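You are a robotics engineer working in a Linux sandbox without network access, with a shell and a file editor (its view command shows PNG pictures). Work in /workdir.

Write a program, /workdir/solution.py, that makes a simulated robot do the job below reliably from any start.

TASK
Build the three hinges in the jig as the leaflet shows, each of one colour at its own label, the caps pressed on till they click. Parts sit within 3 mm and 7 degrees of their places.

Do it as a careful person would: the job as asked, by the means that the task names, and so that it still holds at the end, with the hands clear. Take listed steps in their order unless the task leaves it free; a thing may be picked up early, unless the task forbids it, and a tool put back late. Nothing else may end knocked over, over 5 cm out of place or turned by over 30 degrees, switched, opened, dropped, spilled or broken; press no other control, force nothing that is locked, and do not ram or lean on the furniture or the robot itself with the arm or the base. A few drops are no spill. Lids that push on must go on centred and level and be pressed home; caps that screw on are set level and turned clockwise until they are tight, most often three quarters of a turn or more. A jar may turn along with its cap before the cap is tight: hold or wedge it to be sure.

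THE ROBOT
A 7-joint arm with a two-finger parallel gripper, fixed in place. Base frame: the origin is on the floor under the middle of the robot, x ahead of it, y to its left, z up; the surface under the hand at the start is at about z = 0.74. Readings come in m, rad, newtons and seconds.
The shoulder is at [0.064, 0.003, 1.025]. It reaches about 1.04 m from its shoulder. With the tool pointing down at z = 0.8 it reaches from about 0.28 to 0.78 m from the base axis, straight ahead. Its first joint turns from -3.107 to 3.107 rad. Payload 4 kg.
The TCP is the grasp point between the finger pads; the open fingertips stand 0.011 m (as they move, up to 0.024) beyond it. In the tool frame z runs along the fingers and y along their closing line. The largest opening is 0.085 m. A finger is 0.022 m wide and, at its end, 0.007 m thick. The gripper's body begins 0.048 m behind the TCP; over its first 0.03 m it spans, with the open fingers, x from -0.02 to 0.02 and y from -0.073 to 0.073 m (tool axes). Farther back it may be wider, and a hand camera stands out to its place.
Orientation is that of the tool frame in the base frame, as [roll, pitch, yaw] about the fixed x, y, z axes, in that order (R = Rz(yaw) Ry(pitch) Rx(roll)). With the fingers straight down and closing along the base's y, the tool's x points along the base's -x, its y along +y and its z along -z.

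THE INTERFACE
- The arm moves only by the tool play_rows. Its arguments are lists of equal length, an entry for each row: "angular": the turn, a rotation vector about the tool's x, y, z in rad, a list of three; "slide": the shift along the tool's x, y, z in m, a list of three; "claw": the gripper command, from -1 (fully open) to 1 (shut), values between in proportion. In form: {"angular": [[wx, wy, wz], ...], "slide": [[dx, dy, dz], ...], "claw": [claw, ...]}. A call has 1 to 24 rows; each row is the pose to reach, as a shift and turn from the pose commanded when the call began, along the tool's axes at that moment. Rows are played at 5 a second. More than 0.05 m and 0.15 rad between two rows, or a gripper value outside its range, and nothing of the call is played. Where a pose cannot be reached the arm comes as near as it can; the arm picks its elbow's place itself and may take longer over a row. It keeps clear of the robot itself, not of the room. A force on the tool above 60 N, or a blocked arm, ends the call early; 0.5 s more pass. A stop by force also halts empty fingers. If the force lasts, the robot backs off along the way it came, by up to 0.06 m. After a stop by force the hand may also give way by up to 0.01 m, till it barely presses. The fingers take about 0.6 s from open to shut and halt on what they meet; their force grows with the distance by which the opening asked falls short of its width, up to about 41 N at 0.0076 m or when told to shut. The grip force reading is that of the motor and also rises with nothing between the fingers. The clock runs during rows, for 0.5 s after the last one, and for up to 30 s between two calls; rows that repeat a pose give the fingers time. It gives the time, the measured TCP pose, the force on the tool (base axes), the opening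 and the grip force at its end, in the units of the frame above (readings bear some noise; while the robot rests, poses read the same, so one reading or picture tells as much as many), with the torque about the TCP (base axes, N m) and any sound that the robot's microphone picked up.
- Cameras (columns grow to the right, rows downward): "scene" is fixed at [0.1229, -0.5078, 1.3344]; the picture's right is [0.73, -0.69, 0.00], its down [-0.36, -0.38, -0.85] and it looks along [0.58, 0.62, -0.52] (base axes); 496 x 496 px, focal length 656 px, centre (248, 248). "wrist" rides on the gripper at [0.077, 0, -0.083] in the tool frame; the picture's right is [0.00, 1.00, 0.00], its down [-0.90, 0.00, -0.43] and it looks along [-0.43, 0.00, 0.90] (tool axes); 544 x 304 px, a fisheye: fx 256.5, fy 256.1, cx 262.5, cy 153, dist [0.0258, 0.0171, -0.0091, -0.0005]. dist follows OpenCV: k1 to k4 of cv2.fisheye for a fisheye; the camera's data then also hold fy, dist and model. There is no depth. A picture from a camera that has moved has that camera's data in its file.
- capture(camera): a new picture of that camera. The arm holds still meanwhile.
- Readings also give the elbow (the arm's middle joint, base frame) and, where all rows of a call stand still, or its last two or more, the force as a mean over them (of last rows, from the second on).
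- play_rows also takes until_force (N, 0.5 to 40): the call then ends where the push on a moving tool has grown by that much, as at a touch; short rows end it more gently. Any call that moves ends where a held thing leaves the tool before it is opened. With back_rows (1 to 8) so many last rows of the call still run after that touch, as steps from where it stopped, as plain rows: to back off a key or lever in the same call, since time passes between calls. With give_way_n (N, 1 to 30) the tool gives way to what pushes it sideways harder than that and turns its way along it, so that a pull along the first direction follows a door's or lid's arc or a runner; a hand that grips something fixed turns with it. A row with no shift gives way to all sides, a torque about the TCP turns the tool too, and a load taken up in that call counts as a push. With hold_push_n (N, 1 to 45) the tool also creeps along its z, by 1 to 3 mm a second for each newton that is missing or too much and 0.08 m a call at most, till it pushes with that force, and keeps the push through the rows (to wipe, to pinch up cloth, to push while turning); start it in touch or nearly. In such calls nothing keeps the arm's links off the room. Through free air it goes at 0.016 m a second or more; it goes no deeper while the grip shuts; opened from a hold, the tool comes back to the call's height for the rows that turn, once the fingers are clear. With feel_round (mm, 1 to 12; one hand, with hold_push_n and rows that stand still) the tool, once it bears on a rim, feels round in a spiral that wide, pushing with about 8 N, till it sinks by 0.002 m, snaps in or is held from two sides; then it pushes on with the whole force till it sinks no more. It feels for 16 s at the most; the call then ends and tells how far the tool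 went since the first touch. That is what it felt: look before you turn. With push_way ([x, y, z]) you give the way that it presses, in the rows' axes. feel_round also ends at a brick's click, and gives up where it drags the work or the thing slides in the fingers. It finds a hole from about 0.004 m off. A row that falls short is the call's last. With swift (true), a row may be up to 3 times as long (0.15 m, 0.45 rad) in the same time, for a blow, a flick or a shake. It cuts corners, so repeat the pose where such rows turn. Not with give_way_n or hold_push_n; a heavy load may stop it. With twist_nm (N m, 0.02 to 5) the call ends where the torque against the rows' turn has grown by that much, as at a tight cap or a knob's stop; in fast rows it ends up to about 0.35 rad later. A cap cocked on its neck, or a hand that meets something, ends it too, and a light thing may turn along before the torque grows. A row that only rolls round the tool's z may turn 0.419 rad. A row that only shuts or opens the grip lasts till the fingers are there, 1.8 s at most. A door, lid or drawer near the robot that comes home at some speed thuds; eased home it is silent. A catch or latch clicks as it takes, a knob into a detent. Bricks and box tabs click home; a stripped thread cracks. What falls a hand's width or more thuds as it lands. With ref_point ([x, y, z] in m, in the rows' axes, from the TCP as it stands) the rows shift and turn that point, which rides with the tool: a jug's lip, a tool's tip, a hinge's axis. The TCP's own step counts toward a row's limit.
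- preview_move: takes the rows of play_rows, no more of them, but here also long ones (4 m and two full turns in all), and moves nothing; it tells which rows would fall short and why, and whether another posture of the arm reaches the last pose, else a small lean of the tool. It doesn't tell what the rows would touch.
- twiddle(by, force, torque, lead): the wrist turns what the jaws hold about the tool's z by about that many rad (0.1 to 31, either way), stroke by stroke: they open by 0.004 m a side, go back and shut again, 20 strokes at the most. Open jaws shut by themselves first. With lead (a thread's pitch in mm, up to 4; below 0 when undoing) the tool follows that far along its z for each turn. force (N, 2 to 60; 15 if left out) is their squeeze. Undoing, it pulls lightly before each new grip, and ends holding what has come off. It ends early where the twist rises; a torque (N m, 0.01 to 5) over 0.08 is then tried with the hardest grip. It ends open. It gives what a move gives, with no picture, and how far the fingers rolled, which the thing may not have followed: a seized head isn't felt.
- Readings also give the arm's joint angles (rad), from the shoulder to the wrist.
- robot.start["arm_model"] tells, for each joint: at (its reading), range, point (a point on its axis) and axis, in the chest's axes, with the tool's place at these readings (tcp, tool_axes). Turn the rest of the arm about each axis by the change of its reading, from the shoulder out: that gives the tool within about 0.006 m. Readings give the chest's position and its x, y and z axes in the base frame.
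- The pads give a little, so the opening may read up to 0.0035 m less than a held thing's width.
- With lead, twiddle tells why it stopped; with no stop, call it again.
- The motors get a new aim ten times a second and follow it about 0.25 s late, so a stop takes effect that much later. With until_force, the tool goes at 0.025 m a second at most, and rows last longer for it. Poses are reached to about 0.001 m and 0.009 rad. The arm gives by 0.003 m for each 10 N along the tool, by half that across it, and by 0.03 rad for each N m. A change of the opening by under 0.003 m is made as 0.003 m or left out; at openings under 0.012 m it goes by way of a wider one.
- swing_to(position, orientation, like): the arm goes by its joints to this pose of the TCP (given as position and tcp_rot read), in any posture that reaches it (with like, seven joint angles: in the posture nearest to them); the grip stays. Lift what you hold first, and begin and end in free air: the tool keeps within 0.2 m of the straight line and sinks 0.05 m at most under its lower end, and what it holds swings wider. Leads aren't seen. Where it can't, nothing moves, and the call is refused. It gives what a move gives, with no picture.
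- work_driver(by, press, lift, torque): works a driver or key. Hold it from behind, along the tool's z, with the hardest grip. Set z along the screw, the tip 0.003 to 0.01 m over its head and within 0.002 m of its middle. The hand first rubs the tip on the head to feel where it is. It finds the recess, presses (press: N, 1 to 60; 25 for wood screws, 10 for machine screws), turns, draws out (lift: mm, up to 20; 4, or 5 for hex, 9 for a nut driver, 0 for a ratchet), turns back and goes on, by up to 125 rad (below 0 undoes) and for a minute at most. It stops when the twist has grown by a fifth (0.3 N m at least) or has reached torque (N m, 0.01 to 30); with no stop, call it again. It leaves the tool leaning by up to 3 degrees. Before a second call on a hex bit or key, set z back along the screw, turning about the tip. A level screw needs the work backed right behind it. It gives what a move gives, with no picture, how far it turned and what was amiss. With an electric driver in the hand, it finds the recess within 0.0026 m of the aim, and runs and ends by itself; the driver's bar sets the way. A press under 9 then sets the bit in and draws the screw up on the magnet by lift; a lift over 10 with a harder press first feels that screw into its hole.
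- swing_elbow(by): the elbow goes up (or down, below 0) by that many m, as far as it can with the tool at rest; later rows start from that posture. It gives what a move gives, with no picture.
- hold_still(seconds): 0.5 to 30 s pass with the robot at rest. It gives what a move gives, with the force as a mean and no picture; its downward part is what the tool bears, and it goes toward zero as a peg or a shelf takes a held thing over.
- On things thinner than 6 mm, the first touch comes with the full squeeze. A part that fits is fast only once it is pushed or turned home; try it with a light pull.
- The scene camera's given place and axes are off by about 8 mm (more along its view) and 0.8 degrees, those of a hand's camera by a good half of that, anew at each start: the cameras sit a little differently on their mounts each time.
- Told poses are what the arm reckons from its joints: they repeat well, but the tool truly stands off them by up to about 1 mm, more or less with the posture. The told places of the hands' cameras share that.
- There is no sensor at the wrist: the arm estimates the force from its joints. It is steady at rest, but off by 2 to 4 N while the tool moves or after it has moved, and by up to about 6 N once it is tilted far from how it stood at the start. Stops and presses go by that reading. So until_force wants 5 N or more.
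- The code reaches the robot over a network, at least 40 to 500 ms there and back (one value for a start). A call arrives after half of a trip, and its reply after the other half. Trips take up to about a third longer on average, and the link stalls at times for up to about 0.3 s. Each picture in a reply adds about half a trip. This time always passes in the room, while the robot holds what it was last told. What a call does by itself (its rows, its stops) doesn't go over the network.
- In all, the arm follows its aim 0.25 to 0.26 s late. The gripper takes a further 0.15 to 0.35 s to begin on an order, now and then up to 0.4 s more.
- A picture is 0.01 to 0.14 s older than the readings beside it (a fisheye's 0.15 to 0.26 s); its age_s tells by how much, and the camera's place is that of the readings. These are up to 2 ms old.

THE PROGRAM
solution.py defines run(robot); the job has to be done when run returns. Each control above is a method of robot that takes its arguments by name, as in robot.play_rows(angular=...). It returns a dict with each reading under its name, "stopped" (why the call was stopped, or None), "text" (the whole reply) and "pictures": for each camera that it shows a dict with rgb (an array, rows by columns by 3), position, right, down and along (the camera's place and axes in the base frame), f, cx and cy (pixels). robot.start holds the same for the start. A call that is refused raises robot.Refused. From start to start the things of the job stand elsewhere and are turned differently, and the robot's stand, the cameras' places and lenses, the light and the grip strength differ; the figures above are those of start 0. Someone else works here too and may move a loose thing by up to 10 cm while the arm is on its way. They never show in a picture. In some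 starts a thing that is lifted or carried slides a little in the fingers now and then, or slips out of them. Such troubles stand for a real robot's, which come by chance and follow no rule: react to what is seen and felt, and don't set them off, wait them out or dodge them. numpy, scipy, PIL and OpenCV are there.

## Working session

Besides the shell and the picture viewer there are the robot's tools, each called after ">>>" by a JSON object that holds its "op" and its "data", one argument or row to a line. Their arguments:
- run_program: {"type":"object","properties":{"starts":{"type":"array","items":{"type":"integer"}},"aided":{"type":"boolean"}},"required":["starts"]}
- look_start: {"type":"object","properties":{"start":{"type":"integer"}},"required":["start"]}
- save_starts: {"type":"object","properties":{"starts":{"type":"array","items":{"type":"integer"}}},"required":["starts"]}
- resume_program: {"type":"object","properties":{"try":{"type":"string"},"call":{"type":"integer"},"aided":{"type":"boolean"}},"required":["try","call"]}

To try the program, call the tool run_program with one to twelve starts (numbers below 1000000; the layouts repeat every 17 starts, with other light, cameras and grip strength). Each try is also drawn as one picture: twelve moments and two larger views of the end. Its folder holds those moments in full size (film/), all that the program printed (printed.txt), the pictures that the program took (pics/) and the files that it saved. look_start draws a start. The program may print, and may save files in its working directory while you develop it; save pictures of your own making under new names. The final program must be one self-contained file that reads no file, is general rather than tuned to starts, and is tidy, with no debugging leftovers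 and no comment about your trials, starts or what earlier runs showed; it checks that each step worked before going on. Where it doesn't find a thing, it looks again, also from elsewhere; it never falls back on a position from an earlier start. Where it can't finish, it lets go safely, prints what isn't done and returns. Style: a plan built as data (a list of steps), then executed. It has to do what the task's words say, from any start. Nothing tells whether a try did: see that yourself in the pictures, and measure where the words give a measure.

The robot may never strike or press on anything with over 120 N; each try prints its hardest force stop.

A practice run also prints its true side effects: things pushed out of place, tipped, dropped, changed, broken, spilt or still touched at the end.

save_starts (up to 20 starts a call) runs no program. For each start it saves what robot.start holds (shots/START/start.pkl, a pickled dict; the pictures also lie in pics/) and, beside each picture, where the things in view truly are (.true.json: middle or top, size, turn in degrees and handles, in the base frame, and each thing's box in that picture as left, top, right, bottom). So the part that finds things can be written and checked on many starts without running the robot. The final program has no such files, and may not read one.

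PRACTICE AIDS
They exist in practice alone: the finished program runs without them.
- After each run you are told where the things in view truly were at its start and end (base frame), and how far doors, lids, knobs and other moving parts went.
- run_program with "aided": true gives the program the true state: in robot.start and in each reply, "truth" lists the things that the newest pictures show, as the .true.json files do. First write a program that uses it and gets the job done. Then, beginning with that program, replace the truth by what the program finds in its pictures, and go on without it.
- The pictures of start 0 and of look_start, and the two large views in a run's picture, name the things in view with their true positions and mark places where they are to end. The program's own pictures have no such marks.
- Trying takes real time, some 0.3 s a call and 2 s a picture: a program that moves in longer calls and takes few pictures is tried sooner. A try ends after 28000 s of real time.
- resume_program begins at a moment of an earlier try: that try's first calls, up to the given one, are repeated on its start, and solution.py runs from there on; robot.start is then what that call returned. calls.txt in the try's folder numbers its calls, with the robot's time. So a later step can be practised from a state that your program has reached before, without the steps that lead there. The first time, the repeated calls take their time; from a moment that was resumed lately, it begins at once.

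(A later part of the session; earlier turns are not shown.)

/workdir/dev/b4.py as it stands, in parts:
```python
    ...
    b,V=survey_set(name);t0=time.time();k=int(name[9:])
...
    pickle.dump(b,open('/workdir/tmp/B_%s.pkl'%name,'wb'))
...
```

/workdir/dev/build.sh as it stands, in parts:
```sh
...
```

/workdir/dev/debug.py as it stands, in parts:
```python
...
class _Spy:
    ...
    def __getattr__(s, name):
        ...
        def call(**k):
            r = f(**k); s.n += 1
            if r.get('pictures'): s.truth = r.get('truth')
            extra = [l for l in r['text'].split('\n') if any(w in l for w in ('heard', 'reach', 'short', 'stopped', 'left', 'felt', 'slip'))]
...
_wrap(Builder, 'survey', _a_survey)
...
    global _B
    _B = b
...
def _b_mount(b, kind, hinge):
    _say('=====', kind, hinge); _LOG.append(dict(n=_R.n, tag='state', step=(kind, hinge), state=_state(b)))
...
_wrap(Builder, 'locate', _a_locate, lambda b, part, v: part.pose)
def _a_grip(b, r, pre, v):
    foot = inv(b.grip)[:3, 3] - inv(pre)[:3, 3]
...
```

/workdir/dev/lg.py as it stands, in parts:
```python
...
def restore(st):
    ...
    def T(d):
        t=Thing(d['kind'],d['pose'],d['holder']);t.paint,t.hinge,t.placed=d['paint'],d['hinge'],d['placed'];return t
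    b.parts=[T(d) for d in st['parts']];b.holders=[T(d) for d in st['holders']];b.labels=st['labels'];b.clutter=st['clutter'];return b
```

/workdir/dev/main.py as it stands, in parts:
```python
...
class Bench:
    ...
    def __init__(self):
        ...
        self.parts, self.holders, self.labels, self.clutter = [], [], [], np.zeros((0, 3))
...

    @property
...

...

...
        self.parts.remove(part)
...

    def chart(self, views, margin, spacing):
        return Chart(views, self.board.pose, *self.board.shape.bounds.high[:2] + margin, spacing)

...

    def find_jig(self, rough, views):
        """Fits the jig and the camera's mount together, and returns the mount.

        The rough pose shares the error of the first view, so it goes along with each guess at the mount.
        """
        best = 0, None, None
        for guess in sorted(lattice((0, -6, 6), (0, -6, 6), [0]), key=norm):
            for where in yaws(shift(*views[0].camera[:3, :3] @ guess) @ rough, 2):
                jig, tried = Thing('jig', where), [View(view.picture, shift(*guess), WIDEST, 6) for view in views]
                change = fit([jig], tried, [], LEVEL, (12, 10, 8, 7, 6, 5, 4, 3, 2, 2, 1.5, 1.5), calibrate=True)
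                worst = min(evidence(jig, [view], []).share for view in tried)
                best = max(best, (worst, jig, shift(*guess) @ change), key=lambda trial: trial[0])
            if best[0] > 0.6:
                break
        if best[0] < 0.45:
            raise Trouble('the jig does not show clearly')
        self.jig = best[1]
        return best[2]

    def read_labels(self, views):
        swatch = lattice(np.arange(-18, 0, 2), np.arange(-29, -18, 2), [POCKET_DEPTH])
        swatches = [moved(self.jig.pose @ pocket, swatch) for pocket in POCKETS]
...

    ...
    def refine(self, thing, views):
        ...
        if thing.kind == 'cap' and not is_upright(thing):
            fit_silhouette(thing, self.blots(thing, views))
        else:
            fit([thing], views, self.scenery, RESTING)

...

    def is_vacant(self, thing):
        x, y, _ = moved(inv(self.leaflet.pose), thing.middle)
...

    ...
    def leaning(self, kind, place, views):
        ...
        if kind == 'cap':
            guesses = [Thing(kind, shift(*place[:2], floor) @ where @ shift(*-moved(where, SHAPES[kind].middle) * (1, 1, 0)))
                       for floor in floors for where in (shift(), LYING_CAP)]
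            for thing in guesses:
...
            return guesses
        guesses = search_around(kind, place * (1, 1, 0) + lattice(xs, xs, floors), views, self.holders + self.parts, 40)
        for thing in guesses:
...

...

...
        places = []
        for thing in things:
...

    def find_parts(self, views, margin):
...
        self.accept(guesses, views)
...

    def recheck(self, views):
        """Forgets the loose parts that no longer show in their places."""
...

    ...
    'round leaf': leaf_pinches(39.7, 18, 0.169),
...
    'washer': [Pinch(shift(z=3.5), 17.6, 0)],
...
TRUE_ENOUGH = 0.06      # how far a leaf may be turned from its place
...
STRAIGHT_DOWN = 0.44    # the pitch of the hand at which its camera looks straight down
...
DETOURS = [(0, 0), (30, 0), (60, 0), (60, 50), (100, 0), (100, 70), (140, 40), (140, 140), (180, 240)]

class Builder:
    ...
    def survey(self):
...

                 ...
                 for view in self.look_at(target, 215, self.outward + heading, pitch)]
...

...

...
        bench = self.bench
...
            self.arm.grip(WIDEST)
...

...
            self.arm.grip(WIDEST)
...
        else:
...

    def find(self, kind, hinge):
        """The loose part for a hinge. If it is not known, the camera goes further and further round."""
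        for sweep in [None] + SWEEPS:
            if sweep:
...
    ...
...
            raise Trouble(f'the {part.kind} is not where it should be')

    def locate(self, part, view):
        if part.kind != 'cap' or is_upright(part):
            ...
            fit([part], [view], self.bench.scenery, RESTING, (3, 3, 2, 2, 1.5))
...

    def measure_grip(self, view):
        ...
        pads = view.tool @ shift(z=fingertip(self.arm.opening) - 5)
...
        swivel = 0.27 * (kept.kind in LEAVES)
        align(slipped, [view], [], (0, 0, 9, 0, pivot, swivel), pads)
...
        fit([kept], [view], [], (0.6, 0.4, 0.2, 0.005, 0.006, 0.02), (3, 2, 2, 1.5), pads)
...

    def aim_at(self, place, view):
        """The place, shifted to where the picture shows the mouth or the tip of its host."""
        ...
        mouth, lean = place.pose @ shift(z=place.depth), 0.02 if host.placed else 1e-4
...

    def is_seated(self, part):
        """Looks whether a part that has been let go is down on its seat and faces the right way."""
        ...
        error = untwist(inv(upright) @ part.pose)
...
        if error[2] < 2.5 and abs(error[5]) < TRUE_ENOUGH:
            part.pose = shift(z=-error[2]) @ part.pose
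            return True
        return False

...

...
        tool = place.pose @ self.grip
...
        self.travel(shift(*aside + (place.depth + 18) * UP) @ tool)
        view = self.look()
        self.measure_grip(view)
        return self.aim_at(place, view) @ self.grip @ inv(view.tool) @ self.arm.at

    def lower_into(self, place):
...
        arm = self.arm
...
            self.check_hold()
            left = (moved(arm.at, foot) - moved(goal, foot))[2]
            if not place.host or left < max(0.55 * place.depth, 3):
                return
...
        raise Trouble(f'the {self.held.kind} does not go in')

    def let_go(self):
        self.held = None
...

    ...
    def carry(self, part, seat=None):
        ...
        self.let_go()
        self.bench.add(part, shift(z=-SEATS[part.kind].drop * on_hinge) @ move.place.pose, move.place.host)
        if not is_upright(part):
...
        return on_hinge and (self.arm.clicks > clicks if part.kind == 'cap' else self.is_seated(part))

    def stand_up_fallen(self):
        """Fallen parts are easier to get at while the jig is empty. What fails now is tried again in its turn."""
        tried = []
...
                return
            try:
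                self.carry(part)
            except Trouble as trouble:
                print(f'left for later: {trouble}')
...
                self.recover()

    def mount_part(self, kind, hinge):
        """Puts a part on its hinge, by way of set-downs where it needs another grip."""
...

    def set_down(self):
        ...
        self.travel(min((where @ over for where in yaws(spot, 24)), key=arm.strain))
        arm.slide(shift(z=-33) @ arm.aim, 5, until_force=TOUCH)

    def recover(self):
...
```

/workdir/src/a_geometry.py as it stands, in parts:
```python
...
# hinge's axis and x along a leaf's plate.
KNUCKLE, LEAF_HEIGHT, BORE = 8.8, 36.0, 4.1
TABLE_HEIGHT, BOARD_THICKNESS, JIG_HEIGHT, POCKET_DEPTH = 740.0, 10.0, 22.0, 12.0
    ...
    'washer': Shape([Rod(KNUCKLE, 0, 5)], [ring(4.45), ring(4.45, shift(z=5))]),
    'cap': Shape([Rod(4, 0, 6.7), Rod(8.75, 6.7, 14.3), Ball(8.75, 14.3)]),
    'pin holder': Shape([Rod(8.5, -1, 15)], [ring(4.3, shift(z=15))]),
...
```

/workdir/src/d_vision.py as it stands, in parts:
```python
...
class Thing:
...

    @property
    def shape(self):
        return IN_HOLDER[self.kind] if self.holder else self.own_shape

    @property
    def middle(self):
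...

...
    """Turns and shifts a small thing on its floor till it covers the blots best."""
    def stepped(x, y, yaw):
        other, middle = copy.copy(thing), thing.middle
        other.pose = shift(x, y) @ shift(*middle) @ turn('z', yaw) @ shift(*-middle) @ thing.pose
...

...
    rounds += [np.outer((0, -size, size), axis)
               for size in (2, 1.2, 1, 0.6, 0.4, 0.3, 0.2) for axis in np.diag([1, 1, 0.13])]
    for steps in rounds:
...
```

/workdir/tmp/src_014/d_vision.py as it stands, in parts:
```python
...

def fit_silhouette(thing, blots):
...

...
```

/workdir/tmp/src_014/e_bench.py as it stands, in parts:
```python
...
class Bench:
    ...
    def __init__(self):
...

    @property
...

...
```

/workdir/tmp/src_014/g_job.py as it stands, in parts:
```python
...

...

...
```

```bash
cd /workdir && cat > dev/ed.py <<'E'
def sub(f,a,b,n=1):
    s=open(f).read();assert s.count(a)>=1,(f,a);open(f,'w').write(s.replace(a,b) if n==0 else s.replace(a,b,n))
def cut(f,a,z,b):
    s=open(f).read();i=s.index(a);j=s.index(z,i) if z else len(s);open(f,'w').write(s[:i]+b+s[j:])
A,C,D,E_,F,G=['/workdir/src/%s.py'%n for n in ('a_geometry','c_arm','d_vision','e_bench','f_planner','g_job')]
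DBG='/workdir/dev/debug.py'
E
PYTHONPATH=dev python - <<'E'
from ed import *
cut(D,"    rounds = [[(0, 0, yaw)","    for steps in rounds",'''    all_round = [(0, 0, yaw) for yaw in np.linspace(0, 2 * PI, 18, endpoint=False)]
    rounds = [lattice(np.arange(-reach, reach + 1, 4), np.arange(-reach, reach + 1, 4), [0]), all_round]
    rounds += [np.outer((0, -size, size), axis)
               for size in (2, 1.2, 1, 0.6, 0.4, 0.3, 0.2) for axis in np.diag([1, 1, 0.13])]
''')
sub(D,"def fit_silhouette(thing, blots):","def fit_silhouette(thing, blots, reach=0):")
sub(E_,'''                fit_silhouette(thing, self.blots(thing, views))
            return guesses''','''                for reach in (16, 4):
                    fit_silhouette(thing, self.blots(thing, views), reach)
            return guesses''')
sub(E_,"self.holders + self.parts, 30)","self.holders + self.parts, 40)")
sub(E_,'''        self.misses = []    # places where a part was expected, but a close look showed none
''','''        self.hints = []     # places that are worth a close look
''')
cut(E_,"    def forget(","    def chart(",'''    def loose(self, kind, hinge):
        parts = [part for part in self.parts if part.kind == kind and not part.placed and part.hinge in (None, hinge)]
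        return min(parts, key=lambda part: part.hinge is None, default=None)

    def doubt(self, part):
        """The part counts as unknown till it has had a close look."""
        self.parts.remove(part)
        self.hints.append(part.middle)

''')
sub(E_,'''    def is_vacant(''','''    @property
    def complete(self):
        return not any(map(self.lacks, PINCHES))

    def is_vacant(''')
sub(E_,'''    def recheck(self''','''    def hint_at(self, things):
        """Hints at the first few places where guesses are left over."""
        places = []
        for thing in things:
            if self.lacks(thing.kind) and self.is_vacant(thing) and all(norm(thing.middle - p) > 25 for p in places):
                places.append(thing.middle)
        self.hints += places[:4]

    def find_parts(self, views, margin):
        """Takes the parts that clearly stand upright as found, and hints at the others."""
        guesses = self.ranked(self.resting(self.chart(views, margin, 1.3)), views)
        self.accept(guesses, views)
        for part in list(self.parts):
            if not is_upright(part) or not self.ranked([part], views, 1.5):
                self.doubt(part)
        self.hint_at(guesses)

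    def recheck(self''')

cut(G,"        self.mount = bench.find_jig(","    def locate(",'''        self.mount = bench.find_jig(rough, best_views(target, views, 2) + close)

        self.first_views, close = ([self.view_of(view.picture, WIDEST) for view in group] for group in (views, close))
        bench.find_board(bench.chart(self.first_views, 140, 2))
        bench.read_labels(self.first_views + close)
        bench.find_surroundings(self.first_views)
        bench.find_parts(self.first_views + close, SWEEPS[0].margin)

    def follow_hints(self):
        """Looks closely at the hinted places, from above and from three sides, till all parts are known."""
        bench = self.bench
        while bench.hints and not bench.complete:
            place = bench.hints[0] * (1, 1, 0) + (bench.floor(bench.hints[0][None]) + 12) * UP
            self.arm.grip(WIDEST)
            views = [view for heading, pitch in ((1.1, -0.2), (0, STRAIGHT_DOWN), (0, 0.95), (-1.1, -0.2))
                     for view in self.look_at(place, 175, self.outward + heading, pitch)]
            bench.hints = [hint for hint in bench.hints if norm((hint - place)[:2]) > 15]
            bench.recognise(place, views)
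        bench.hints = []

    def search(self, sweep):
        """Goes round for hints. The first round repeats that of the survey, and looks for what has changed."""
        bench, views = self.bench, []
        if sweep is SWEEPS[0]:
            self.arm.grip(WIDEST)
            for earlier in self.first_views:
                self.travel(earlier.tool)
                views.append(self.look())
            bench.recheck(views)
            bench.hints = bench.changes(views, self.first_views)[:3]
        else:
            views = self.sweep(sweep)
        bench.hint_at(bench.ranked(bench.resting(bench.chart(views, sweep.margin, 1.3)), views))

    def find(self, kind, hinge):
        """The loose part for a hinge. If it is not known, the camera goes further and further round."""
        for sweep in [None] + SWEEPS:
            if sweep:
                self.search(sweep)
            self.follow_hints()
            if self.bench.loose(kind, hinge):
                return self.bench.loose(kind, hinge)
        raise Trouble(f'no {kind} is to be found')

    def confirm(self, part, view, strictness):
        if not self.bench.ranked([part], [view], strictness):
            self.bench.doubt(part)
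            raise Trouble(f'the {part.kind} is not where it should be')

''')
sub(G,"self.confirm(part, [view], 0.8)","self.confirm(part, view, 0.8)")
sub(G,"self.confirm(part, [view], 0.45)","self.confirm(part, view, 0.45)")
sub(G,"self.bench.forget(part)","self.bench.doubt(part)")
cut(G,"        pivot = 0.18 *","    def aim_at(",'''        pivot = 0.27 * (kept.shape.radius > 20)      # the tilt of a short part does not show
        swivel = 0.27 * (kept.kind in LEAVES)
        align(slipped, [view], [], (0, 0, 9, 0, pivot, swivel), pads)
        fit([slipped], [view], [], (1, 0.5, 3, 0.01, 0.006 + pivot / 3, 0.02 + swivel / 2), (4, 3, 2, 2, 1.5), pads)
        fit([kept], [view], [], (0.6, 0.4, 0.2, 0.005, 0.006, 0.02), (3, 2, 2, 1.5), pads)
        gain = evidence(slipped, [view], []).share - evidence(kept, [view], []).share
        self.grip = inv((slipped if gain > SLIP_SHOWS[kept.kind] else kept).pose) @ view.tool

''')
sub(G,"TAPS = 5                # how often the part is tapped on a rim before the camera looks again\n","TRIES = 10              # how often a part may meet a rim before it is gripped anew\n")
sub(G,"DETOURS = ","""# By how much a slipped pose in the fingers has to match the picture better than the old one.
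SLIP_SHOWS = {'square leaf': -0.01, 'round leaf': -0.01, 'pin': 0.08, 'washer': 0.12, 'cap': 0.12}
DETOURS = """)
sub(G,'''        fit([host], [view], others, (1.5, 1.5, 0.01, lean, lean, 0.02), (4, 3, 2, 1.5), mouth)
        return shift(*moved(host.pose @ inv(place.host.pose), mouth[:3, 3]) - mouth[:3, 3]) @ place.pose''','''        doubt_of_height = 0.01 + 3 * norm(view.tool[:2, 2])     # it cancels out while the hand points down
        fit([host], [view], others, (1.2, 1.2, doubt_of_height, lean, lean, 0.02), (4, 3, 2, 1.5), mouth)
        x, y, _ = moved(host.pose @ inv(place.host.pose), mouth[:3, 3]) - mouth[:3, 3]
        return shift(x, y) @ place.pose''')
cut(G,"    def aim_over(","    def let_go(",'''    def aim_over(self, place, side):
        """Brings the held part near its place, a little to one side, and returns the tool's pose that will seat it."""
        tool = place.pose @ self.grip
        aside = unit(tool[:3, 0] * (1, 1, 0)) * -14 + unit(tool[:3, 1] * (1, 1, 0)) * side
        self.travel(shift(*aside + (place.depth + 18) * UP) @ tool)
        view = self.look()
        self.measure_grip(view)
        return self.aim_at(place, view) @ self.grip @ inv(view.tool) @ self.arm.at

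    def lower_into(self, place):
        """Slides the held part down. If it meets a rim, the camera looks again and the aim goes on along a spiral."""
        arm = self.arm
        for k in range(TRIES):
            goal, foot = self.aim_over(place, 10 + 2 * k if k % 2 == 0 else -10), inv(self.grip)[:3, 3]
            aside = turn('z', bearing(goal[:3, 0]))[:3, :2] @ (0.75 * math.cos(2.4 * k), 0.5 * math.sin(2.4 * k))
            if arm.steer(shift(*aside * math.sqrt(max(k - 1, 0))) @ goal, foot, place.depth + np.array([14, 9, 5, 2])):
                arm.slide(shift(z=-place.depth - 3) @ arm.aim, 1.5, until_force=TOUCH)
            self.check_hold()
            left = (moved(arm.at, foot) - moved(goal, foot))[2]
            if not place.host or left < max(0.55 * place.depth, 3):
                return
            self.expect(arm.rise(place.depth + 12 - left), f'the {self.held.kind} is stuck')
        raise Trouble(f'the {self.held.kind} does not go in')

''')
sub(G,'''        if not is_upright(part) or not (part.trusted or part.holder):
            self.inspect(part)
''','')
sub(G,'''move.place.pose, move.place.host)
        return''','''move.place.pose, move.place.host)
        if not is_upright(part):
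            self.bench.doubt(part)
        return''')
cut(G,"        for part in [part for part in self.bench.parts if not is_upright(part)]:","    def mount_part(",'''        tried = []
        for _ in range(2 * len(HINGES)):
            self.follow_hints()
            part = next((part for part in self.bench.parts if not is_upright(part) and part.kind not in tried), None)
            if part is None:
                return
            try:
                self.carry(part)
            except Trouble as trouble:
                print(f'left for later: {trouble}')
                tried.append(part.kind)
                self.recover()

''')
sub(F,"'pin': [Pinch(shift(z=44), 7.8, 0)],","'pin': [Pinch(shift(z=38), 7.8, 0), Pinch(shift(z=45), 7.8, 0.2)],")
sub(G,"    def is_seated(self, part):","    def is_seated(self, part):")
sub(G,'''            part.pose = shift(z=-error[2]) @ part.pose
            return True
        return False''','''            part.pose = shift(z=-error[2]) @ part.pose
            return True
        return False''')

# debug wrappers
sub(DBG,", trusted=t.trusted","")
cut(DBG,"_wrap(Bench, 'find_parts'","def _b_mount",'''_wrap(Bench, 'find_parts', lambda b, r, pre, *a: _say('found', len(b.parts), 'hints', np.round(b.hints).tolist()))
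def _a_search(b, r, pre, sweep):
    _say('search', SWEEPS.index(sweep), 'known', len(b.bench.parts), 'hints', np.round(b.bench.hints).astype(int).tolist())
    _LOG.append(dict(n=_R.n, tag='search', since=pre, sweep=SWEEPS.index(sweep), state=_state(b)))
_wrap(Builder, 'search', _a_search, lambda b, s: _R.n)
def _b_rec(n, place, views):
    _LOG.append(dict(n=_R.n, tag='recognise', place=place, views=len(views), state=_state(_B))); return list(n.parts + n.holders), _time.time()
def _a_rec(n, r, pre, place, views):
    _say('recognise', place.round(), '%.0fs' % (_time.time() - pre[1]), ['%s%s e%.2f %s' % (p.kind, '+h' * p.holder, n.judge(p, views).share, _true(p)) for p in n.parts + n.holders if not any(p is q for q in pre[0])])
_wrap(Bench, 'recognise', _a_rec, _b_rec)
def _a_init(b, r, pre, robot):
    global _B
    _B = b
_wrap(Builder, '__init__', _a_init)
''')
cut(DBG,"_wrap(Builder, 'inspect')","def _a_grip","")
sub(DBG,"_wrap(Builder, 'carry')\n","")
sub(DBG,"if r.get('pictures'): s.truth = r.get('truth')","if r.get('pictures'): s.truth = r.get('truth')")
sub('/workdir/dev/lg.py',"t.paint,t.hinge,t.placed,t.trusted=d['paint'],d['hinge'],d['placed'],d.get('trusted',True)","t.paint,t.hinge,t.placed=d['paint'],d['hinge'],d['placed']")
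E
cat > dev/drops.py <<'E'

_rng = None
_aim_over = Builder.aim_over
_drops = []
def _dropping(self, place, side):
    global _rng
    _rng = _rng or np.random.default_rng(int(abs(_R.start['position'][0] * 1e5 + _R.start['pictures']['scene']['rgb'].sum())))
    if side == 10 and place.host and _drops.count(self.held.kind) < 1 and _rng.random() < 0.55:
        _drops.append(self.held.kind)
        goal = shift(z=place.depth + 18) @ place.pose @ self.grip
        t = _rng.choice([0, _rng.uniform(0, 0.75)])
        where = self.arm.aim.copy(); where[:3, 3] += t * (goal - where)[:3, 3]; where[2, 3] = max(where[2, 3], self.arm.aim[2, 3]) + _rng.uniform(0, 15)
        where = where @ twist(np.r_[0, 0, 0, _rng.normal(0, 0.07, 2), 0])
        self.travel(where)
        self.arm.grip(self.arm.opening + 12); self.arm.grip(0)
        _say('FORCED DROP', self.held.kind, self.arm.at[:3, 3].round())
        self.check_hold()
    return _aim_over(self, place, side)
Builder.aim_over = _dropping
E
bash dev/build.sh; sed -i 's/b.find_parts(V,110)/b.find_parts(V,110);print("hints",np.round(b.hints).tolist(),[(t["name"][:6],t["centre"]) for t in truth(k) if t.get("tilt",0)>3])/' dev/b4.py; cd dev; python r1.py g; (python b4.py 010_start17 010_start21 010_start22 010_start23 010_start24 010_start25 010_start26 010_start28 > ../tmp/o1 2>&1 & python b4.py 010_start29 010_start30 010_start31 010_start33 013_start4 013_start5 013_start13 013_start16 > ../tmp/o2 2>&1; wait; cat ../tmp/o1 ../tmp/o2 | cut -c1-330)
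```

```text
g cap 3 1s off [0.  0.2 4. ] tilt 94 0 [ 0.48 -2.61] next [ -0.02 -77.02] ranks [0]
hints [[591.0, -95.0, 759.0], [591.0, -95.0, 759.0]] [('hinge ', [0.591, -0.095, 0.759])]
010_start17 14 1 63s [] [1.01, 0.5]
hints [[304.0, -858.0, 747.0], [179.0, -696.0, 759.0], [304.0, -858.0, 747.0], [179.0, -696.0, 759.0]] [('round ', [0.305, -0.859, 0.746]), ('hinge ', [0.179, -0.697, 0.759])]
010_start21 13 1 64s [] [0.98, 0.51]
hints [[325.0, 444.0, 746.0], [695.0, 262.0, 759.0], [325.0, 444.0, 746.0], [695.0, 262.0, 759.0]] [('square', [0.325, 0.443, 0.746]), ('hinge ', [0.696, 0.261, 0.759])]
010_start22 13 1 58s [] [0.99, 0.44]
hints [[782.0, -240.0, 746.0], [782.0, -240.0, 746.0]] [('round ', [0.783, -0.241, 0.746])]
010_start23 14 0 61s [] [0.95, 0.75, 0.43]
hints [[498.0, 258.0, 746.0], [656.0, 311.0, 768.0], [585.0, -211.0, 759.0], [498.0, 258.0, 746.0], [656.0, 311.0, 768.0], [585.0, -211.0, 759.0]] [('square', [0.499, 0.258, 0.746]), ('hinge ', [0.585, -0.212, 0.759])]
010_start24 12 1 60s [] [0.89, 0.35]
hints [] []
010_start25 15 0 53s [] [0.98, 0.75, 0.45]
hints [] []
010_start26 15 0 61s [] [0.95, 0.69, 0.39]
hints [[663.0, 205.0, 768.0], [590.0, 7.0, 758.0], [663.0, 205.0, 768.0], [590.0, 7.0, 758.0]] []
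010_start28 13 0 60s [] [0.98, 0.8, 0.44]
hints [[828.0, 270.0, 768.0], [622.0, 235.0, 768.0], [711.0, 267.0, 768.0], [717.0, -305.0, 768.0], [799.0, -237.0, 768.0], [638.0, -129.0, 762.0], [828.0, 270.0, 768.0], [622.0, 235.0, 768.0], [711.0, 267.0, 768.0], [717.0, -305.0, 768.0]] []
010_start29 9 0 63s [] [0.88, 0.57]
hints [[673.0, 204.0, 768.0], [590.0, -44.0, 758.0], [673.0, 204.0, 768.0], [590.0, -44.0, 758.0]] [('square', [0.508, 0.159, 0.765])]
010_start30 12 0 65s [] [1.0, 0.76, 0.55]
hints [[695.0, 279.0, 768.0], [737.0, -289.0, 768.0], [612.0, -262.0, 759.0], [695.0, 279.0, 768.0], [737.0, -289.0, 768.0], [612.0, -262.0, 759.0], [904.0, 204.0, 749.0]] [('hinge ', [0.611, -0.262, 0.759])]
010_start31 12 1 59s [] [0.89, 0.42]
hints [[466.0, 261.0, 757.0], [563.0, -206.0, 760.0], [466.0, 261.0, 757.0], [563.0, -206.0, 760.0]] [('square', [0.466, 0.26, 0.752]), ('hinge ', [0.563, -0.207, 0.759])]
010_start33 13 1 59s [] [0.96, 0.43]
hints [[304.0, -859.0, 747.0], [179.0, -697.0, 759.0], [304.0, -859.0, 747.0], [323.0, -834.0, 747.0], [179.0, -697.0, 759.0]] [('round ', [0.305, -0.859, 0.746]), ('hinge ', [0.179, -0.697, 0.759])]
013_start4 13 1 60s [] [1.01, 0.51]
hints [[325.0, 443.0, 747.0], [696.0, 261.0, 760.0], [325.0, 443.0, 747.0], [696.0, 261.0, 760.0]] [('square', [0.325, 0.443, 0.746]), ('hinge ', [0.696, 0.261, 0.759])]
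013_start5 13 1 54s [] [1.0, 0.43]
hints [] [('square', [0.508, 0.159, 0.765])]
013_start13 14 0 54s [] [0.98, 0.78, 0.51]
hints [[576.0, 259.0, 768.0], [466.0, 260.0, 756.0], [564.0, -207.0, 759.0], [576.0, 259.0, 768.0], [466.0, 260.0, 756.0], [564.0, -207.0, 759.0]] [('square', [0.466, 0.26, 0.752]), ('hinge ', [0.563, -0.207, 0.759])]
013_start16 12 1 59s [] [0.93, 0.47]
```

```bash
cd /workdir && PYTHONPATH=dev python - <<'E'
from ed import *
sub(E_,'''            guesses = [Thing(kind, shift(*place[:2], floor) @ where @ shift(*-moved(where, SHAPES[kind].middle) * (1, 1, 0)))
                       for floor in floors for where in (shift(), LYING_CAP)]''','''            guesses = [Thing(kind, shift(*(place - moved(where, SHAPES[kind].middle))[:2], floor) @ where)
                       for floor in floors for where in (shift(), LYING_CAP)]''')
cut(E_,"    def hint_at(","    def recheck(",'''    def hint_at(self, guesses, views):
        """Hints at the first few places where guesses are left over, however faint."""
        limit = len(self.hints) + 4
        for thing in self.ranked([thing for thing in guesses if self.lacks(thing.kind)], views, 0.6):
            is_new = all(norm((thing.middle - hint)[:2]) > 25 for hint in self.hints)
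            if len(self.hints) < limit and is_new and self.is_vacant(thing):
                self.hints.append(thing.middle)

    def find_parts(self, views, margin):
        """Takes the parts that clearly stand upright as found, and hints at the others."""
        guesses = self.resting(self.chart(views, margin, 1.3))
        self.accept(self.ranked(guesses, views), views)
        for part in list(self.parts):
            if not is_upright(part) or not self.ranked([part], views, 1.2):
                self.doubt(part)
        self.hint_at(guesses, views)

''')
sub(G,"bench.hint_at(bench.ranked(bench.resting(bench.chart(views, sweep.margin, 1.3)), views))","bench.hint_at(bench.resting(bench.chart(views, sweep.margin, 1.3)), views)")
E
bash dev/build.sh; cd dev; python r1.py g; (python b4.py 010_start29 010_start30 > ../tmp/o1 2>&1 & python b4.py 013_start13 010_start31 > ../tmp/o2 2>&1; wait; cat ../tmp/o1 ../tmp/o2 | cut -c1-330)
python - <<'E'
import re,glob,collections,numpy as np
D=collections.defaultdict(list)
for f in glob.glob('/workdir/runs/014*/trace.txt'):
    if '38' in f: continue
    for l in open(f):
        if '=====' in l:k=l.split('=====')[1].split()[0]
        m=re.search(r'(locate|seat).* e([-\d.]+)',l)
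        if m:D[m.group(1),k].append(float(m.group(2)))
for k in sorted(D):print(k,len(D[k]),sorted(D[k])[:6],np.median(D[k]))
E
```

```text
g cap 3 1s off [0.2 1.5 1.6] tilt 94 94 [ 0.43 -0.63] next [ 0.48 -2.61] ranks [1]
hints [[711.0, 267.0, 768.0], [760.0, -430.0, 746.0], [836.0, 514.0, 758.0]] []
010_start29 14 0 66s [] [0.88, 0.57, 0.28]
hints [[785.0, 410.0, 758.0], [710.0, -531.0, 747.0], [521.0, 178.0, 768.0], [521.0, -390.0, 758.0]] [('square', [0.508, 0.159, 0.765])]
010_start30 14 0 62s [] [1.0, 0.76, 0.55]
hints [[794.0, 410.0, 758.0], [709.0, -529.0, 746.0], [819.0, 391.0, 746.0], [520.0, 178.0, 768.0]] [('square', [0.508, 0.159, 0.765])]
013_start13 14 0 62s [] [0.98, 0.78, 0.51]
hints [[612.0, -262.0, 759.0], [904.0, 204.0, 749.0]] [('hinge ', [0.611, -0.262, 0.759])]
010_start31 14 1 62s [] [0.89, 0.42]
('locate', 'cap') 12 [0.65, 0.66, 0.7, 0.71, 0.93, 0.99] 1.0
('locate', 'fallen') 12 [0.45, 0.46, 0.54, 0.59, 0.64, 0.66] 0.665
('locate', 'pin') 18 [0.58, 0.61, 0.62, 0.63, 0.64, 0.64] 0.665
('locate', 'round') 13 [0.73, 0.76, 0.78, 0.83, 0.83, 0.83] 0.85
('locate', 'square') 24 [0.45, 0.46, 0.55, 0.61, 0.67, 0.74] 0.805
('locate', 'washer') 12 [0.7, 0.7, 0.72, 0.72, 0.76, 0.77] 0.775
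('seat', 'pin') 16 [0.38, 0.4, 0.42, 0.46, 0.49, 0.5] 0.56
('seat', 'round') 12 [0.59, 0.61, 0.62, 0.62, 0.65, 0.65] 0.655
('seat', 'square') 18 [0.62, 0.66, 0.69, 0.71, 0.75, 0.75] 0.8
('seat', 'washer') 12 [0.31, 0.36, 0.41, 0.5, 0.51, 0.55] 0.55
```

```bash
cd /workdir && PYTHONPATH=dev python - <<'E'
from ed import *
sub(D,"other, middle = copy.copy(thing), thing.middle","other, middle = copy.copy(thing), moved(thing.pose, CAP_BALL * UP)")
sub(D,'"""Turns and shifts a small thing on its floor till it covers the blots best."""','"""Turns and shifts a cap on its floor till it covers the blots best."""')
sub(A,"KNUCKLE, LEAF_HEIGHT, BORE = 8.8, 36.0, 4.1","KNUCKLE, LEAF_HEIGHT, BORE, CAP_BALL = 8.8, 36.0, 4.1, 14.3")
sub(A,"Rod(8.75, 6.7, 14.3), Ball(8.75, 14.3)","Rod(8.75, 6.7, CAP_BALL), Ball(8.75, CAP_BALL)")
cut(E_,"    def hint_at(","    def find_parts(",'''    def hint_at(self, guesses, views):
        """Hints at the first few places where guesses are left over. On the plain board, faint ones count too."""
        guesses = [thing for thing in guesses if self.lacks(thing.kind) and self.is_vacant(thing)]
        on_board = [thing for thing in guesses if self.floor(thing.middle[None]) > self.floors[0]]
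        limit = len(self.hints) + 4
        for thing in self.ranked(guesses, views) + self.ranked(on_board, views, 0.6):
            if len(self.hints) < limit and all(norm((thing.middle - hint)[:2]) > 25 for hint in self.hints):
                self.hints.append(thing.middle)

''')
sub(G,"self.confirm(part, view, 0.8)","self.confirm(part, view, 1.0)")
E
bash dev/build.sh; cd dev; python r1.py g; (python b4.py 010_start30 > ../tmp/o1 2>&1 & python b4.py 013_start13 > ../tmp/o2 2>&1; wait; cat ../tmp/o1 ../tmp/o2 | cut -c1-330)
cat > c2.py <<'E'
from lg import *
for run in sys.argv[1:]:
    L=LOG(run);st=[o for o in L if o.get('tag')=='state'][0];n=st['n'];st=st['state']
    looks=[o for o in L if o.get('tag')=='look' and o['n']<=n][-15:]
    V=[View(o['picture'],np.eye(4),85,6) for o in looks];views,close=V[:-5],V[-5:]
    b=restore(st);b.jig=None;b.board.pose[2,3]=750;t0=time.time()
    b.find_board(b.chart(views,140,2));rough=b.spot_jig(views)
    target=(moved(rough,JIG_HEIGHT*UP)+moved(b.board.pose,(0,-70,10)))/2
    vs=best_views(target,views,2)+close;M=b.find_jig(rough,vs)
    T=[t for t in truth(int(run[9:])) if 'jig' in t['name']][0]
    print(run,'%.0fs'%(time.time()-t0),'mount',(untwist(M)*[1,1,1,1e3,1e3,1e3]).round(1),'jig off',(b.jig.middle-np.array(T['centre'])*1e3).round(1),[round(float(evidence(b.jig,[View(v.picture,M,85,6)],[]).share),2) for v in vs],flush=True)
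E
(python c2.py 014_start38 014_start34 014_start39 014_start40 > ../tmp/o1 2>&1 & python c2.py 014_start41 014_start47 014_start48 014_start50 > ../tmp/o2 2>&1; wait; cat ../tmp/o1 ../tmp/o2 | cut -c1-330)
```

```text
g cap 3 1s off [0.2 1.  1.6] tilt 94 94 [0.48 4.  ] next [ 0.47 -3.46] ranks [1]
hints [[521.0, 178.0, 768.0], [521.0, -390.0, 758.0], [521.0, 142.0, 768.0]] [('square', [0.508, 0.159, 0.765])]
010_start30 14 0 65s [] [1.0, 0.76, 0.55]
hints [[722.0, 58.0, 790.0]] [('square', [0.508, 0.159, 0.765])]
013_start13 14 0 62s [] [0.98, 0.78, 0.51]
Traceback (most recent call last):
  File "/workdir/dev/c2.py", line 9, in <module>
    vs=best_views(target,views,2)+close;M=b.find_jig(rough,vs)
                                          ~~~~~~~~~~^^^^^^^^^^
  File "/workdir/dev/main.py", line 968, in find_jig
    raise Trouble('the jig does not show clearly')
main.Trouble: the jig does not show clearly
014_start41 1s mount [-2.2  1.2  2.4  1.1 -4.3  3.1] jig off [-0.4 -0.5  0.7] [0.84, 0.87, 0.94, 0.86, 0.95, 0.85, 0.92]
014_start47 1s mount [-0.9  3.9 -0.1 -0.7 -6.5 -2.4] jig off [ 0.5 -0.2  0.9] [0.84, 0.72, 0.84, 0.79, 0.86, 0.78, 0.81]
014_start48 1s mount [ 2.2 -0.4 -4.  -0.7 -3.7 -2.1] jig off [0.1 0.7 0.9] [0.89, 0.85, 0.96, 0.87, 0.93, 0.82, 0.92]
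014_start50 2s mount [-2.   0.6  3.8  4.9  4.3 -4.9] jig off [-0.2 -0.3  1. ] [0.79, 0.85, 0.92, 0.8, 0.84, 0.79, 0.8]
```

```bash
cd /workdir && PYTHONPATH=dev python - <<'E'
from ed import *
sub(E_,"if self.floor(thing.middle[None]) > self.floors[0]]","if self.board.distance(thing.middle[None]) < 45]")
E
bash dev/build.sh; cd dev; cat > c3.py <<'E'
from lg import *
run='014_start38'
L=LOG(run);st=[o for o in L if o.get('tag')=='state'][0];n=st['n'];st=st['state']
al=[o for o in L if o.get('tag')=='look' and o['n']<=n]
T=[t for t in truth(int(run[9:])) if 'jig' in t['name']][0];print(T,len(al))
for looks in (al[:15],al[-15:]):
    V=[View(o['picture'],np.eye(4),85,6) for o in looks];views,close=V[:-5],V[-5:]
    b=restore(st);b.jig=None;b.board.pose[2,3]=750
    b.find_board(b.chart(views,140,2));rough=b.spot_jig(views);print('rough',rough[:3,3],math.degrees(bearing(rough[:3,0])))
    for v,o in zip(close,looks[-5:]):
        best=[]
        for w in yaws(rough,2):
            j=Thing('jig',w);align(j,[v],[],(14,14,0,0,0,0));fit([j],[v],[],FREE,(6,5,4,3,2,2,1.5));best.append((evidence(j,[v],[]).share,j))
        e,j=max(best,key=lambda x:x[0])
        r=[p['reply'] for p in L if 'reply' in p and p['n']==o['n']-1][0]
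        print(o['n'],'%.2f'%e,j.middle-np.array(T['centre'])*1e3,untwist(j.pose)[3:]*57.3,'tool-at',untwist(inv(o['at'])@v.tool)*[1,1,1,1e3,1e3,1e3],np.round(r['joint angles'],1))
E
python c3.py
```

```text
{'name': 'hinge jig', 'centre': [0.369, -0.621, 0.761], 'size': [0.3, 0.06, 0.022], 'yaw': -120.0, 'tilt': 0, 'foot_top_z': [0.75, 0.772], 'box': [104, 228, 241, 304]} 28
rough [ 366.84 -615.73  750.  ] 59.89347457885743
36 0.91 [-6.26  1.26  2.49] [  -0.16   -0.34 -120.04] tool-at [-0.54 -0.17  0.11 -1.54  0.09  0.24] [-1.1  0.9 -0.   1.  -0.1  1.2  1.4]
39 0.79 [-3.9  -4.94  2.83] [   0.56   -0.49 -120.1 ] tool-at [-0.39 -0.09  0.09 -1.92 -0.47  1.61] [-1.1  0.8 -0.2  1.2  0.3  1.1  2.2]
44 0.93 [3.38 5.35 1.83] [  -0.37    0.1  -120.13] tool-at [ 0.22  0.36  0.28  0.11 -0.75  1.16] [-0.9  0.9  0.4  1.1 -0.3  1.2 -0.5]
48 0.79 [ 6.29 -0.82  2.09] [   0.2     0.2  -119.99] tool-at [-0.23 -0.01  0.01  0.08 -1.65  1.27] [-1.1  0.9  0.1  1.1 -0.2  1.2 -1.6]
52 0.84 [-3.7   4.94 -0.82] [  -0.28   -0.72 -120.27] tool-at [-0.34  0.3  -0.    0.02  1.26  1.53] [-1.5  0.7 -0.2  1.8 -0.9  0.4  1.7]
rough [ 366.88 -615.5   750.  ] 60.15407943725586
84 0.90 [-6.53  1.4   2.37] [  -0.1    -0.52 -120.06] tool-at [-0.64 -0.28  0.22 -0.56  0.02  0.95] [-1.2  0.9 -0.1  1.   0.   1.2  1.3]
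87 0.81 [-3.89 -4.48  2.96] [   0.64   -0.57 -120.09] tool-at [-0.16 -0.41 -0.03 -1.65 -0.4   2.07] [-1.2  0.8 -0.3  1.2  0.3  1.1  2.2]
91 0.91 [3.48 5.52 2.06] [  -0.2    -0.05 -120.11] tool-at [ 0.1  -0.   -0.26  0.8   0.29  0.73] [-0.9  0.9  0.4  1.1 -0.3  1.2 -0.5]
95 0.77 [ 6.14 -0.71  2.38] [   0.19    0.21 -120.  ] tool-at [-0.07  0.18 -0.29  0.26 -1.91  1.44] [-1.1  0.9  0.2  1.  -0.2  1.2 -1.6]
99 0.83 [-3.43  5.1  -1.  ] [  -0.13   -0.78 -120.26] tool-at [-0.14 -0.15 -0.05 -0.22  0.52  1.34] [-1.5  0.7 -0.2  1.8 -0.9  0.4  1.6]
```

```bash
cd /workdir/dev; cat > c3.py <<'E'
from lg import *
run='014_start38'
L=LOG(run);st=[o for o in L if o.get('tag')=='state'][0];n=st['n'];st=st['state']
al=[o for o in L if o.get('tag')=='look' and o['n']<=n]
T=[t for t in truth(int(run[9:])) if 'jig' in t['name']][0]
looks=al[-14:]
V=[View(o['picture'],np.eye(4),85,6) for o in looks];views,close=V[:-5],V[-5:]
b=restore(st);b.jig=None;b.board.pose[2,3]=750
b.find_board(b.chart(views,140,2));rough=b.spot_jig(views)
target=(moved(rough,JIG_HEIGHT*UP)+moved(b.board.pose,(0,-70,10)))/2
views=best_views(target,views,2)+close
for guess in sorted(lattice((0, -6, 6), (0, -6, 6), [0]), key=norm)[:5]:
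    where=(shift(*views[0].camera[:3, :3] @ guess) @ rough)@turn('z',PI)
    jig, tried = Thing('jig', where), [View(view.picture, shift(*guess), WIDEST, 6) for view in views]
    change = fit([jig], tried, [], LEVEL, (12, 10, 8, 7, 6, 5, 4, 3, 2, 2, 1.5, 1.5), calibrate=True)
    print(guess,untwist(shift(*guess)@change)*[1,1,1,1e3,1e3,1e3],jig.middle-np.array(T['centre'])*1e3,np.round([evidence(jig,[v],[]).share for v in tried],2))
E
python c3.py
```

```text
[0. 0. 0.] [  4.16  -3.1   -1.88  -9.31 -16.28 -19.62] [-1.87  4.49 -0.29] [0.82 0.79 0.47 0.15 0.09 0.18 0.81]
[ 0. -6.  0.] [ 4.   -6.19 -1.67 -2.58 -6.88  1.2 ] [-0.38  0.27  1.48] [0.82 0.83 0.9  0.79 0.9  0.76 0.81]
[0. 6. 0.] [  2.42   1.92   0.81 -12.26 -12.93 -28.16] [-5.51  8.25 -3.32] [ 0.82  0.76  0.36  0.06 -0.    0.1   0.83]
[-6.  0.  0.] [  0.87 -11.23  -9.89 -48.25 -26.95 -22.39] [0.16 9.55 3.75] [0.75 0.65 0.22 0.35 0.03 0.13 0.73]
[6. 0. 0.] [ 4.61 -1.53  2.07  7.49 -4.32 -5.89] [-2.48  0.31 -1.56] [0.8  0.8  0.68 0.19 0.7  0.12 0.78]
```

```bash
cd /workdir && PYTHONPATH=dev python - <<'E'
from ed import *
cut(E_,'    def find_jig(','    def read_labels','''    def find_jig(self, rough, views):
        """Fits the jig to each view alone, and then together with the camera's mount, which it returns."""
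        trials = []
        for where in yaws(rough, 2):
            singles = [Thing('jig', where) for _ in views]
            for jig, view in zip(singles, views):
                align(jig, [view], [], (18, 18, 0, 0, 0, 0))
                fit([jig], [view], [], LEVEL, (6, 5, 4, 3, 2, 1.5))
            rows = np.vstack([np.c_[np.eye(3), -view.camera[:3, :3]] for view in views])
            place, offset = np.linalg.lstsq(rows, np.ravel([jig.pose[:3, 3] for jig in singles]), None)[0].reshape(2, 3)
            jig = Thing('jig', pose(singles[0].pose[:3, :3], place))
            tried = [View(view.picture, shift(*offset), WIDEST, 6) for view in views]
            mount = shift(*offset) @ fit([jig], tried, [], LEVEL, (7, 6, 5, 4, 3, 2, 2, 1.5, 1.5), calibrate=True)
            trials.append(([evidence(jig, [view], []).share for view in tried], jig, mount))
        shares, jig, mount = max(trials, key=lambda trial: sum(trial[0]))
        if min(shares) < 0.45:
            raise Trouble('the jig does not show clearly')
        self.jig = jig
        return mount

''')
E
bash dev/build.sh; cd dev; sed -i 's/\[-15:\]/[-14 if int(run[9:])%17 in (4,) else -15:]/' c2.py
(python c2.py 014_start38 014_start34 014_start39 014_start40 013_start4 013_start5 > ../tmp/o1 2>&1 & python c2.py 014_start41 014_start47 014_start48 014_start50 013_start13 013_start16 > ../tmp/o2 2>&1; wait; cat ../tmp/o1 ../tmp/o2 | cut -c1-330)
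```

```text
014_start38 3s mount [ 4.  -6.2 -1.7 -2.6 -6.9  1.2] jig off [-0.4  0.3  1.5] [0.82, 0.83, 0.9, 0.79, 0.9, 0.77, 0.81]
014_start34 2s mount [ 6.7 -1.   0.8 -0.4 -1.9  5.7] jig off [ 0.7 -1.6  1.6] [0.87, 0.71, 0.91, 0.8, 0.91, 0.79, 0.9]
014_start39 3s mount [ 1.4 -0.2  5.7 -5.5 -3.2  3. ] jig off [-0.5 -0.4  0.5] [0.8, 0.8, 0.96, 0.82, 0.95, 0.73, 0.83]
014_start40 3s mount [ 5.   0.3 -3.4 -4.4  2.6  1.9] jig off [-0.2  0.   0.1] [0.87, 0.87, 0.93, 0.85, 0.94, 0.83, 0.9]
013_start4 3s mount [ 5.5  3.9  0.  -2.  -2.6  1.7] jig off [-0.4  0.6  0.4] [0.78, 0.77, 0.9, 0.81, 0.91, 0.8, 0.86]
013_start5 2s mount [ 2.8 -1.8 -7.5  4.5 -7.3 -0.2] jig off [-0.5  0.6  1. ] [0.77, 0.82, 0.92, 0.78, 0.93, 0.71, 0.75]
014_start41 3s mount [-2.2  1.2  2.4  1.1 -4.3  3.1] jig off [-0.4 -0.5  0.7] [0.84, 0.87, 0.94, 0.86, 0.95, 0.85, 0.91]
014_start47 3s mount [-0.9  3.9 -0.1 -0.7 -6.5 -2.4] jig off [ 0.5 -0.2  0.9] [0.84, 0.72, 0.84, 0.79, 0.86, 0.78, 0.81]
014_start48 3s mount [ 2.2 -0.4 -4.  -0.7 -3.7 -2.1] jig off [0.1 0.7 0.9] [0.89, 0.85, 0.96, 0.87, 0.93, 0.82, 0.92]
014_start50 3s mount [-2.   0.6  3.8  4.9  4.3 -4.9] jig off [-0.2 -0.3  1. ] [0.79, 0.85, 0.92, 0.8, 0.84, 0.79, 0.8]
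013_start13 3s mount [  0.8   0.9  -0.2 -13.1   6.5   1.8] jig off [ 0.  -0.2 -0.3] [0.87, 0.76, 0.92, 0.83, 0.91, 0.8, 0.88]
013_start16 2s mount [-0.7  0.6 -4.7  7.   9.1 -2.8] jig off [-0.   0.1 -0.3] [0.71, 0.73, 0.82, 0.74, 0.78, 0.71, 0.75]
```

```bash
cd /workdir && PYTHONPATH=dev python - <<'E'
from ed import *
sub(G,'''        arm.slide(shift(z=-33) @ arm.aim, 5, until_force=TOUCH)
''','''        arm.slide(shift(z=-33) @ arm.aim, 3, until_force=TOUCH)
        self.bench.hints.append(self.carried(arm.at).middle)
''')
E
bash dev/build.sh dev/debug.py dev/drops.py; python -c "import solution"
```

```text
(no output)
```

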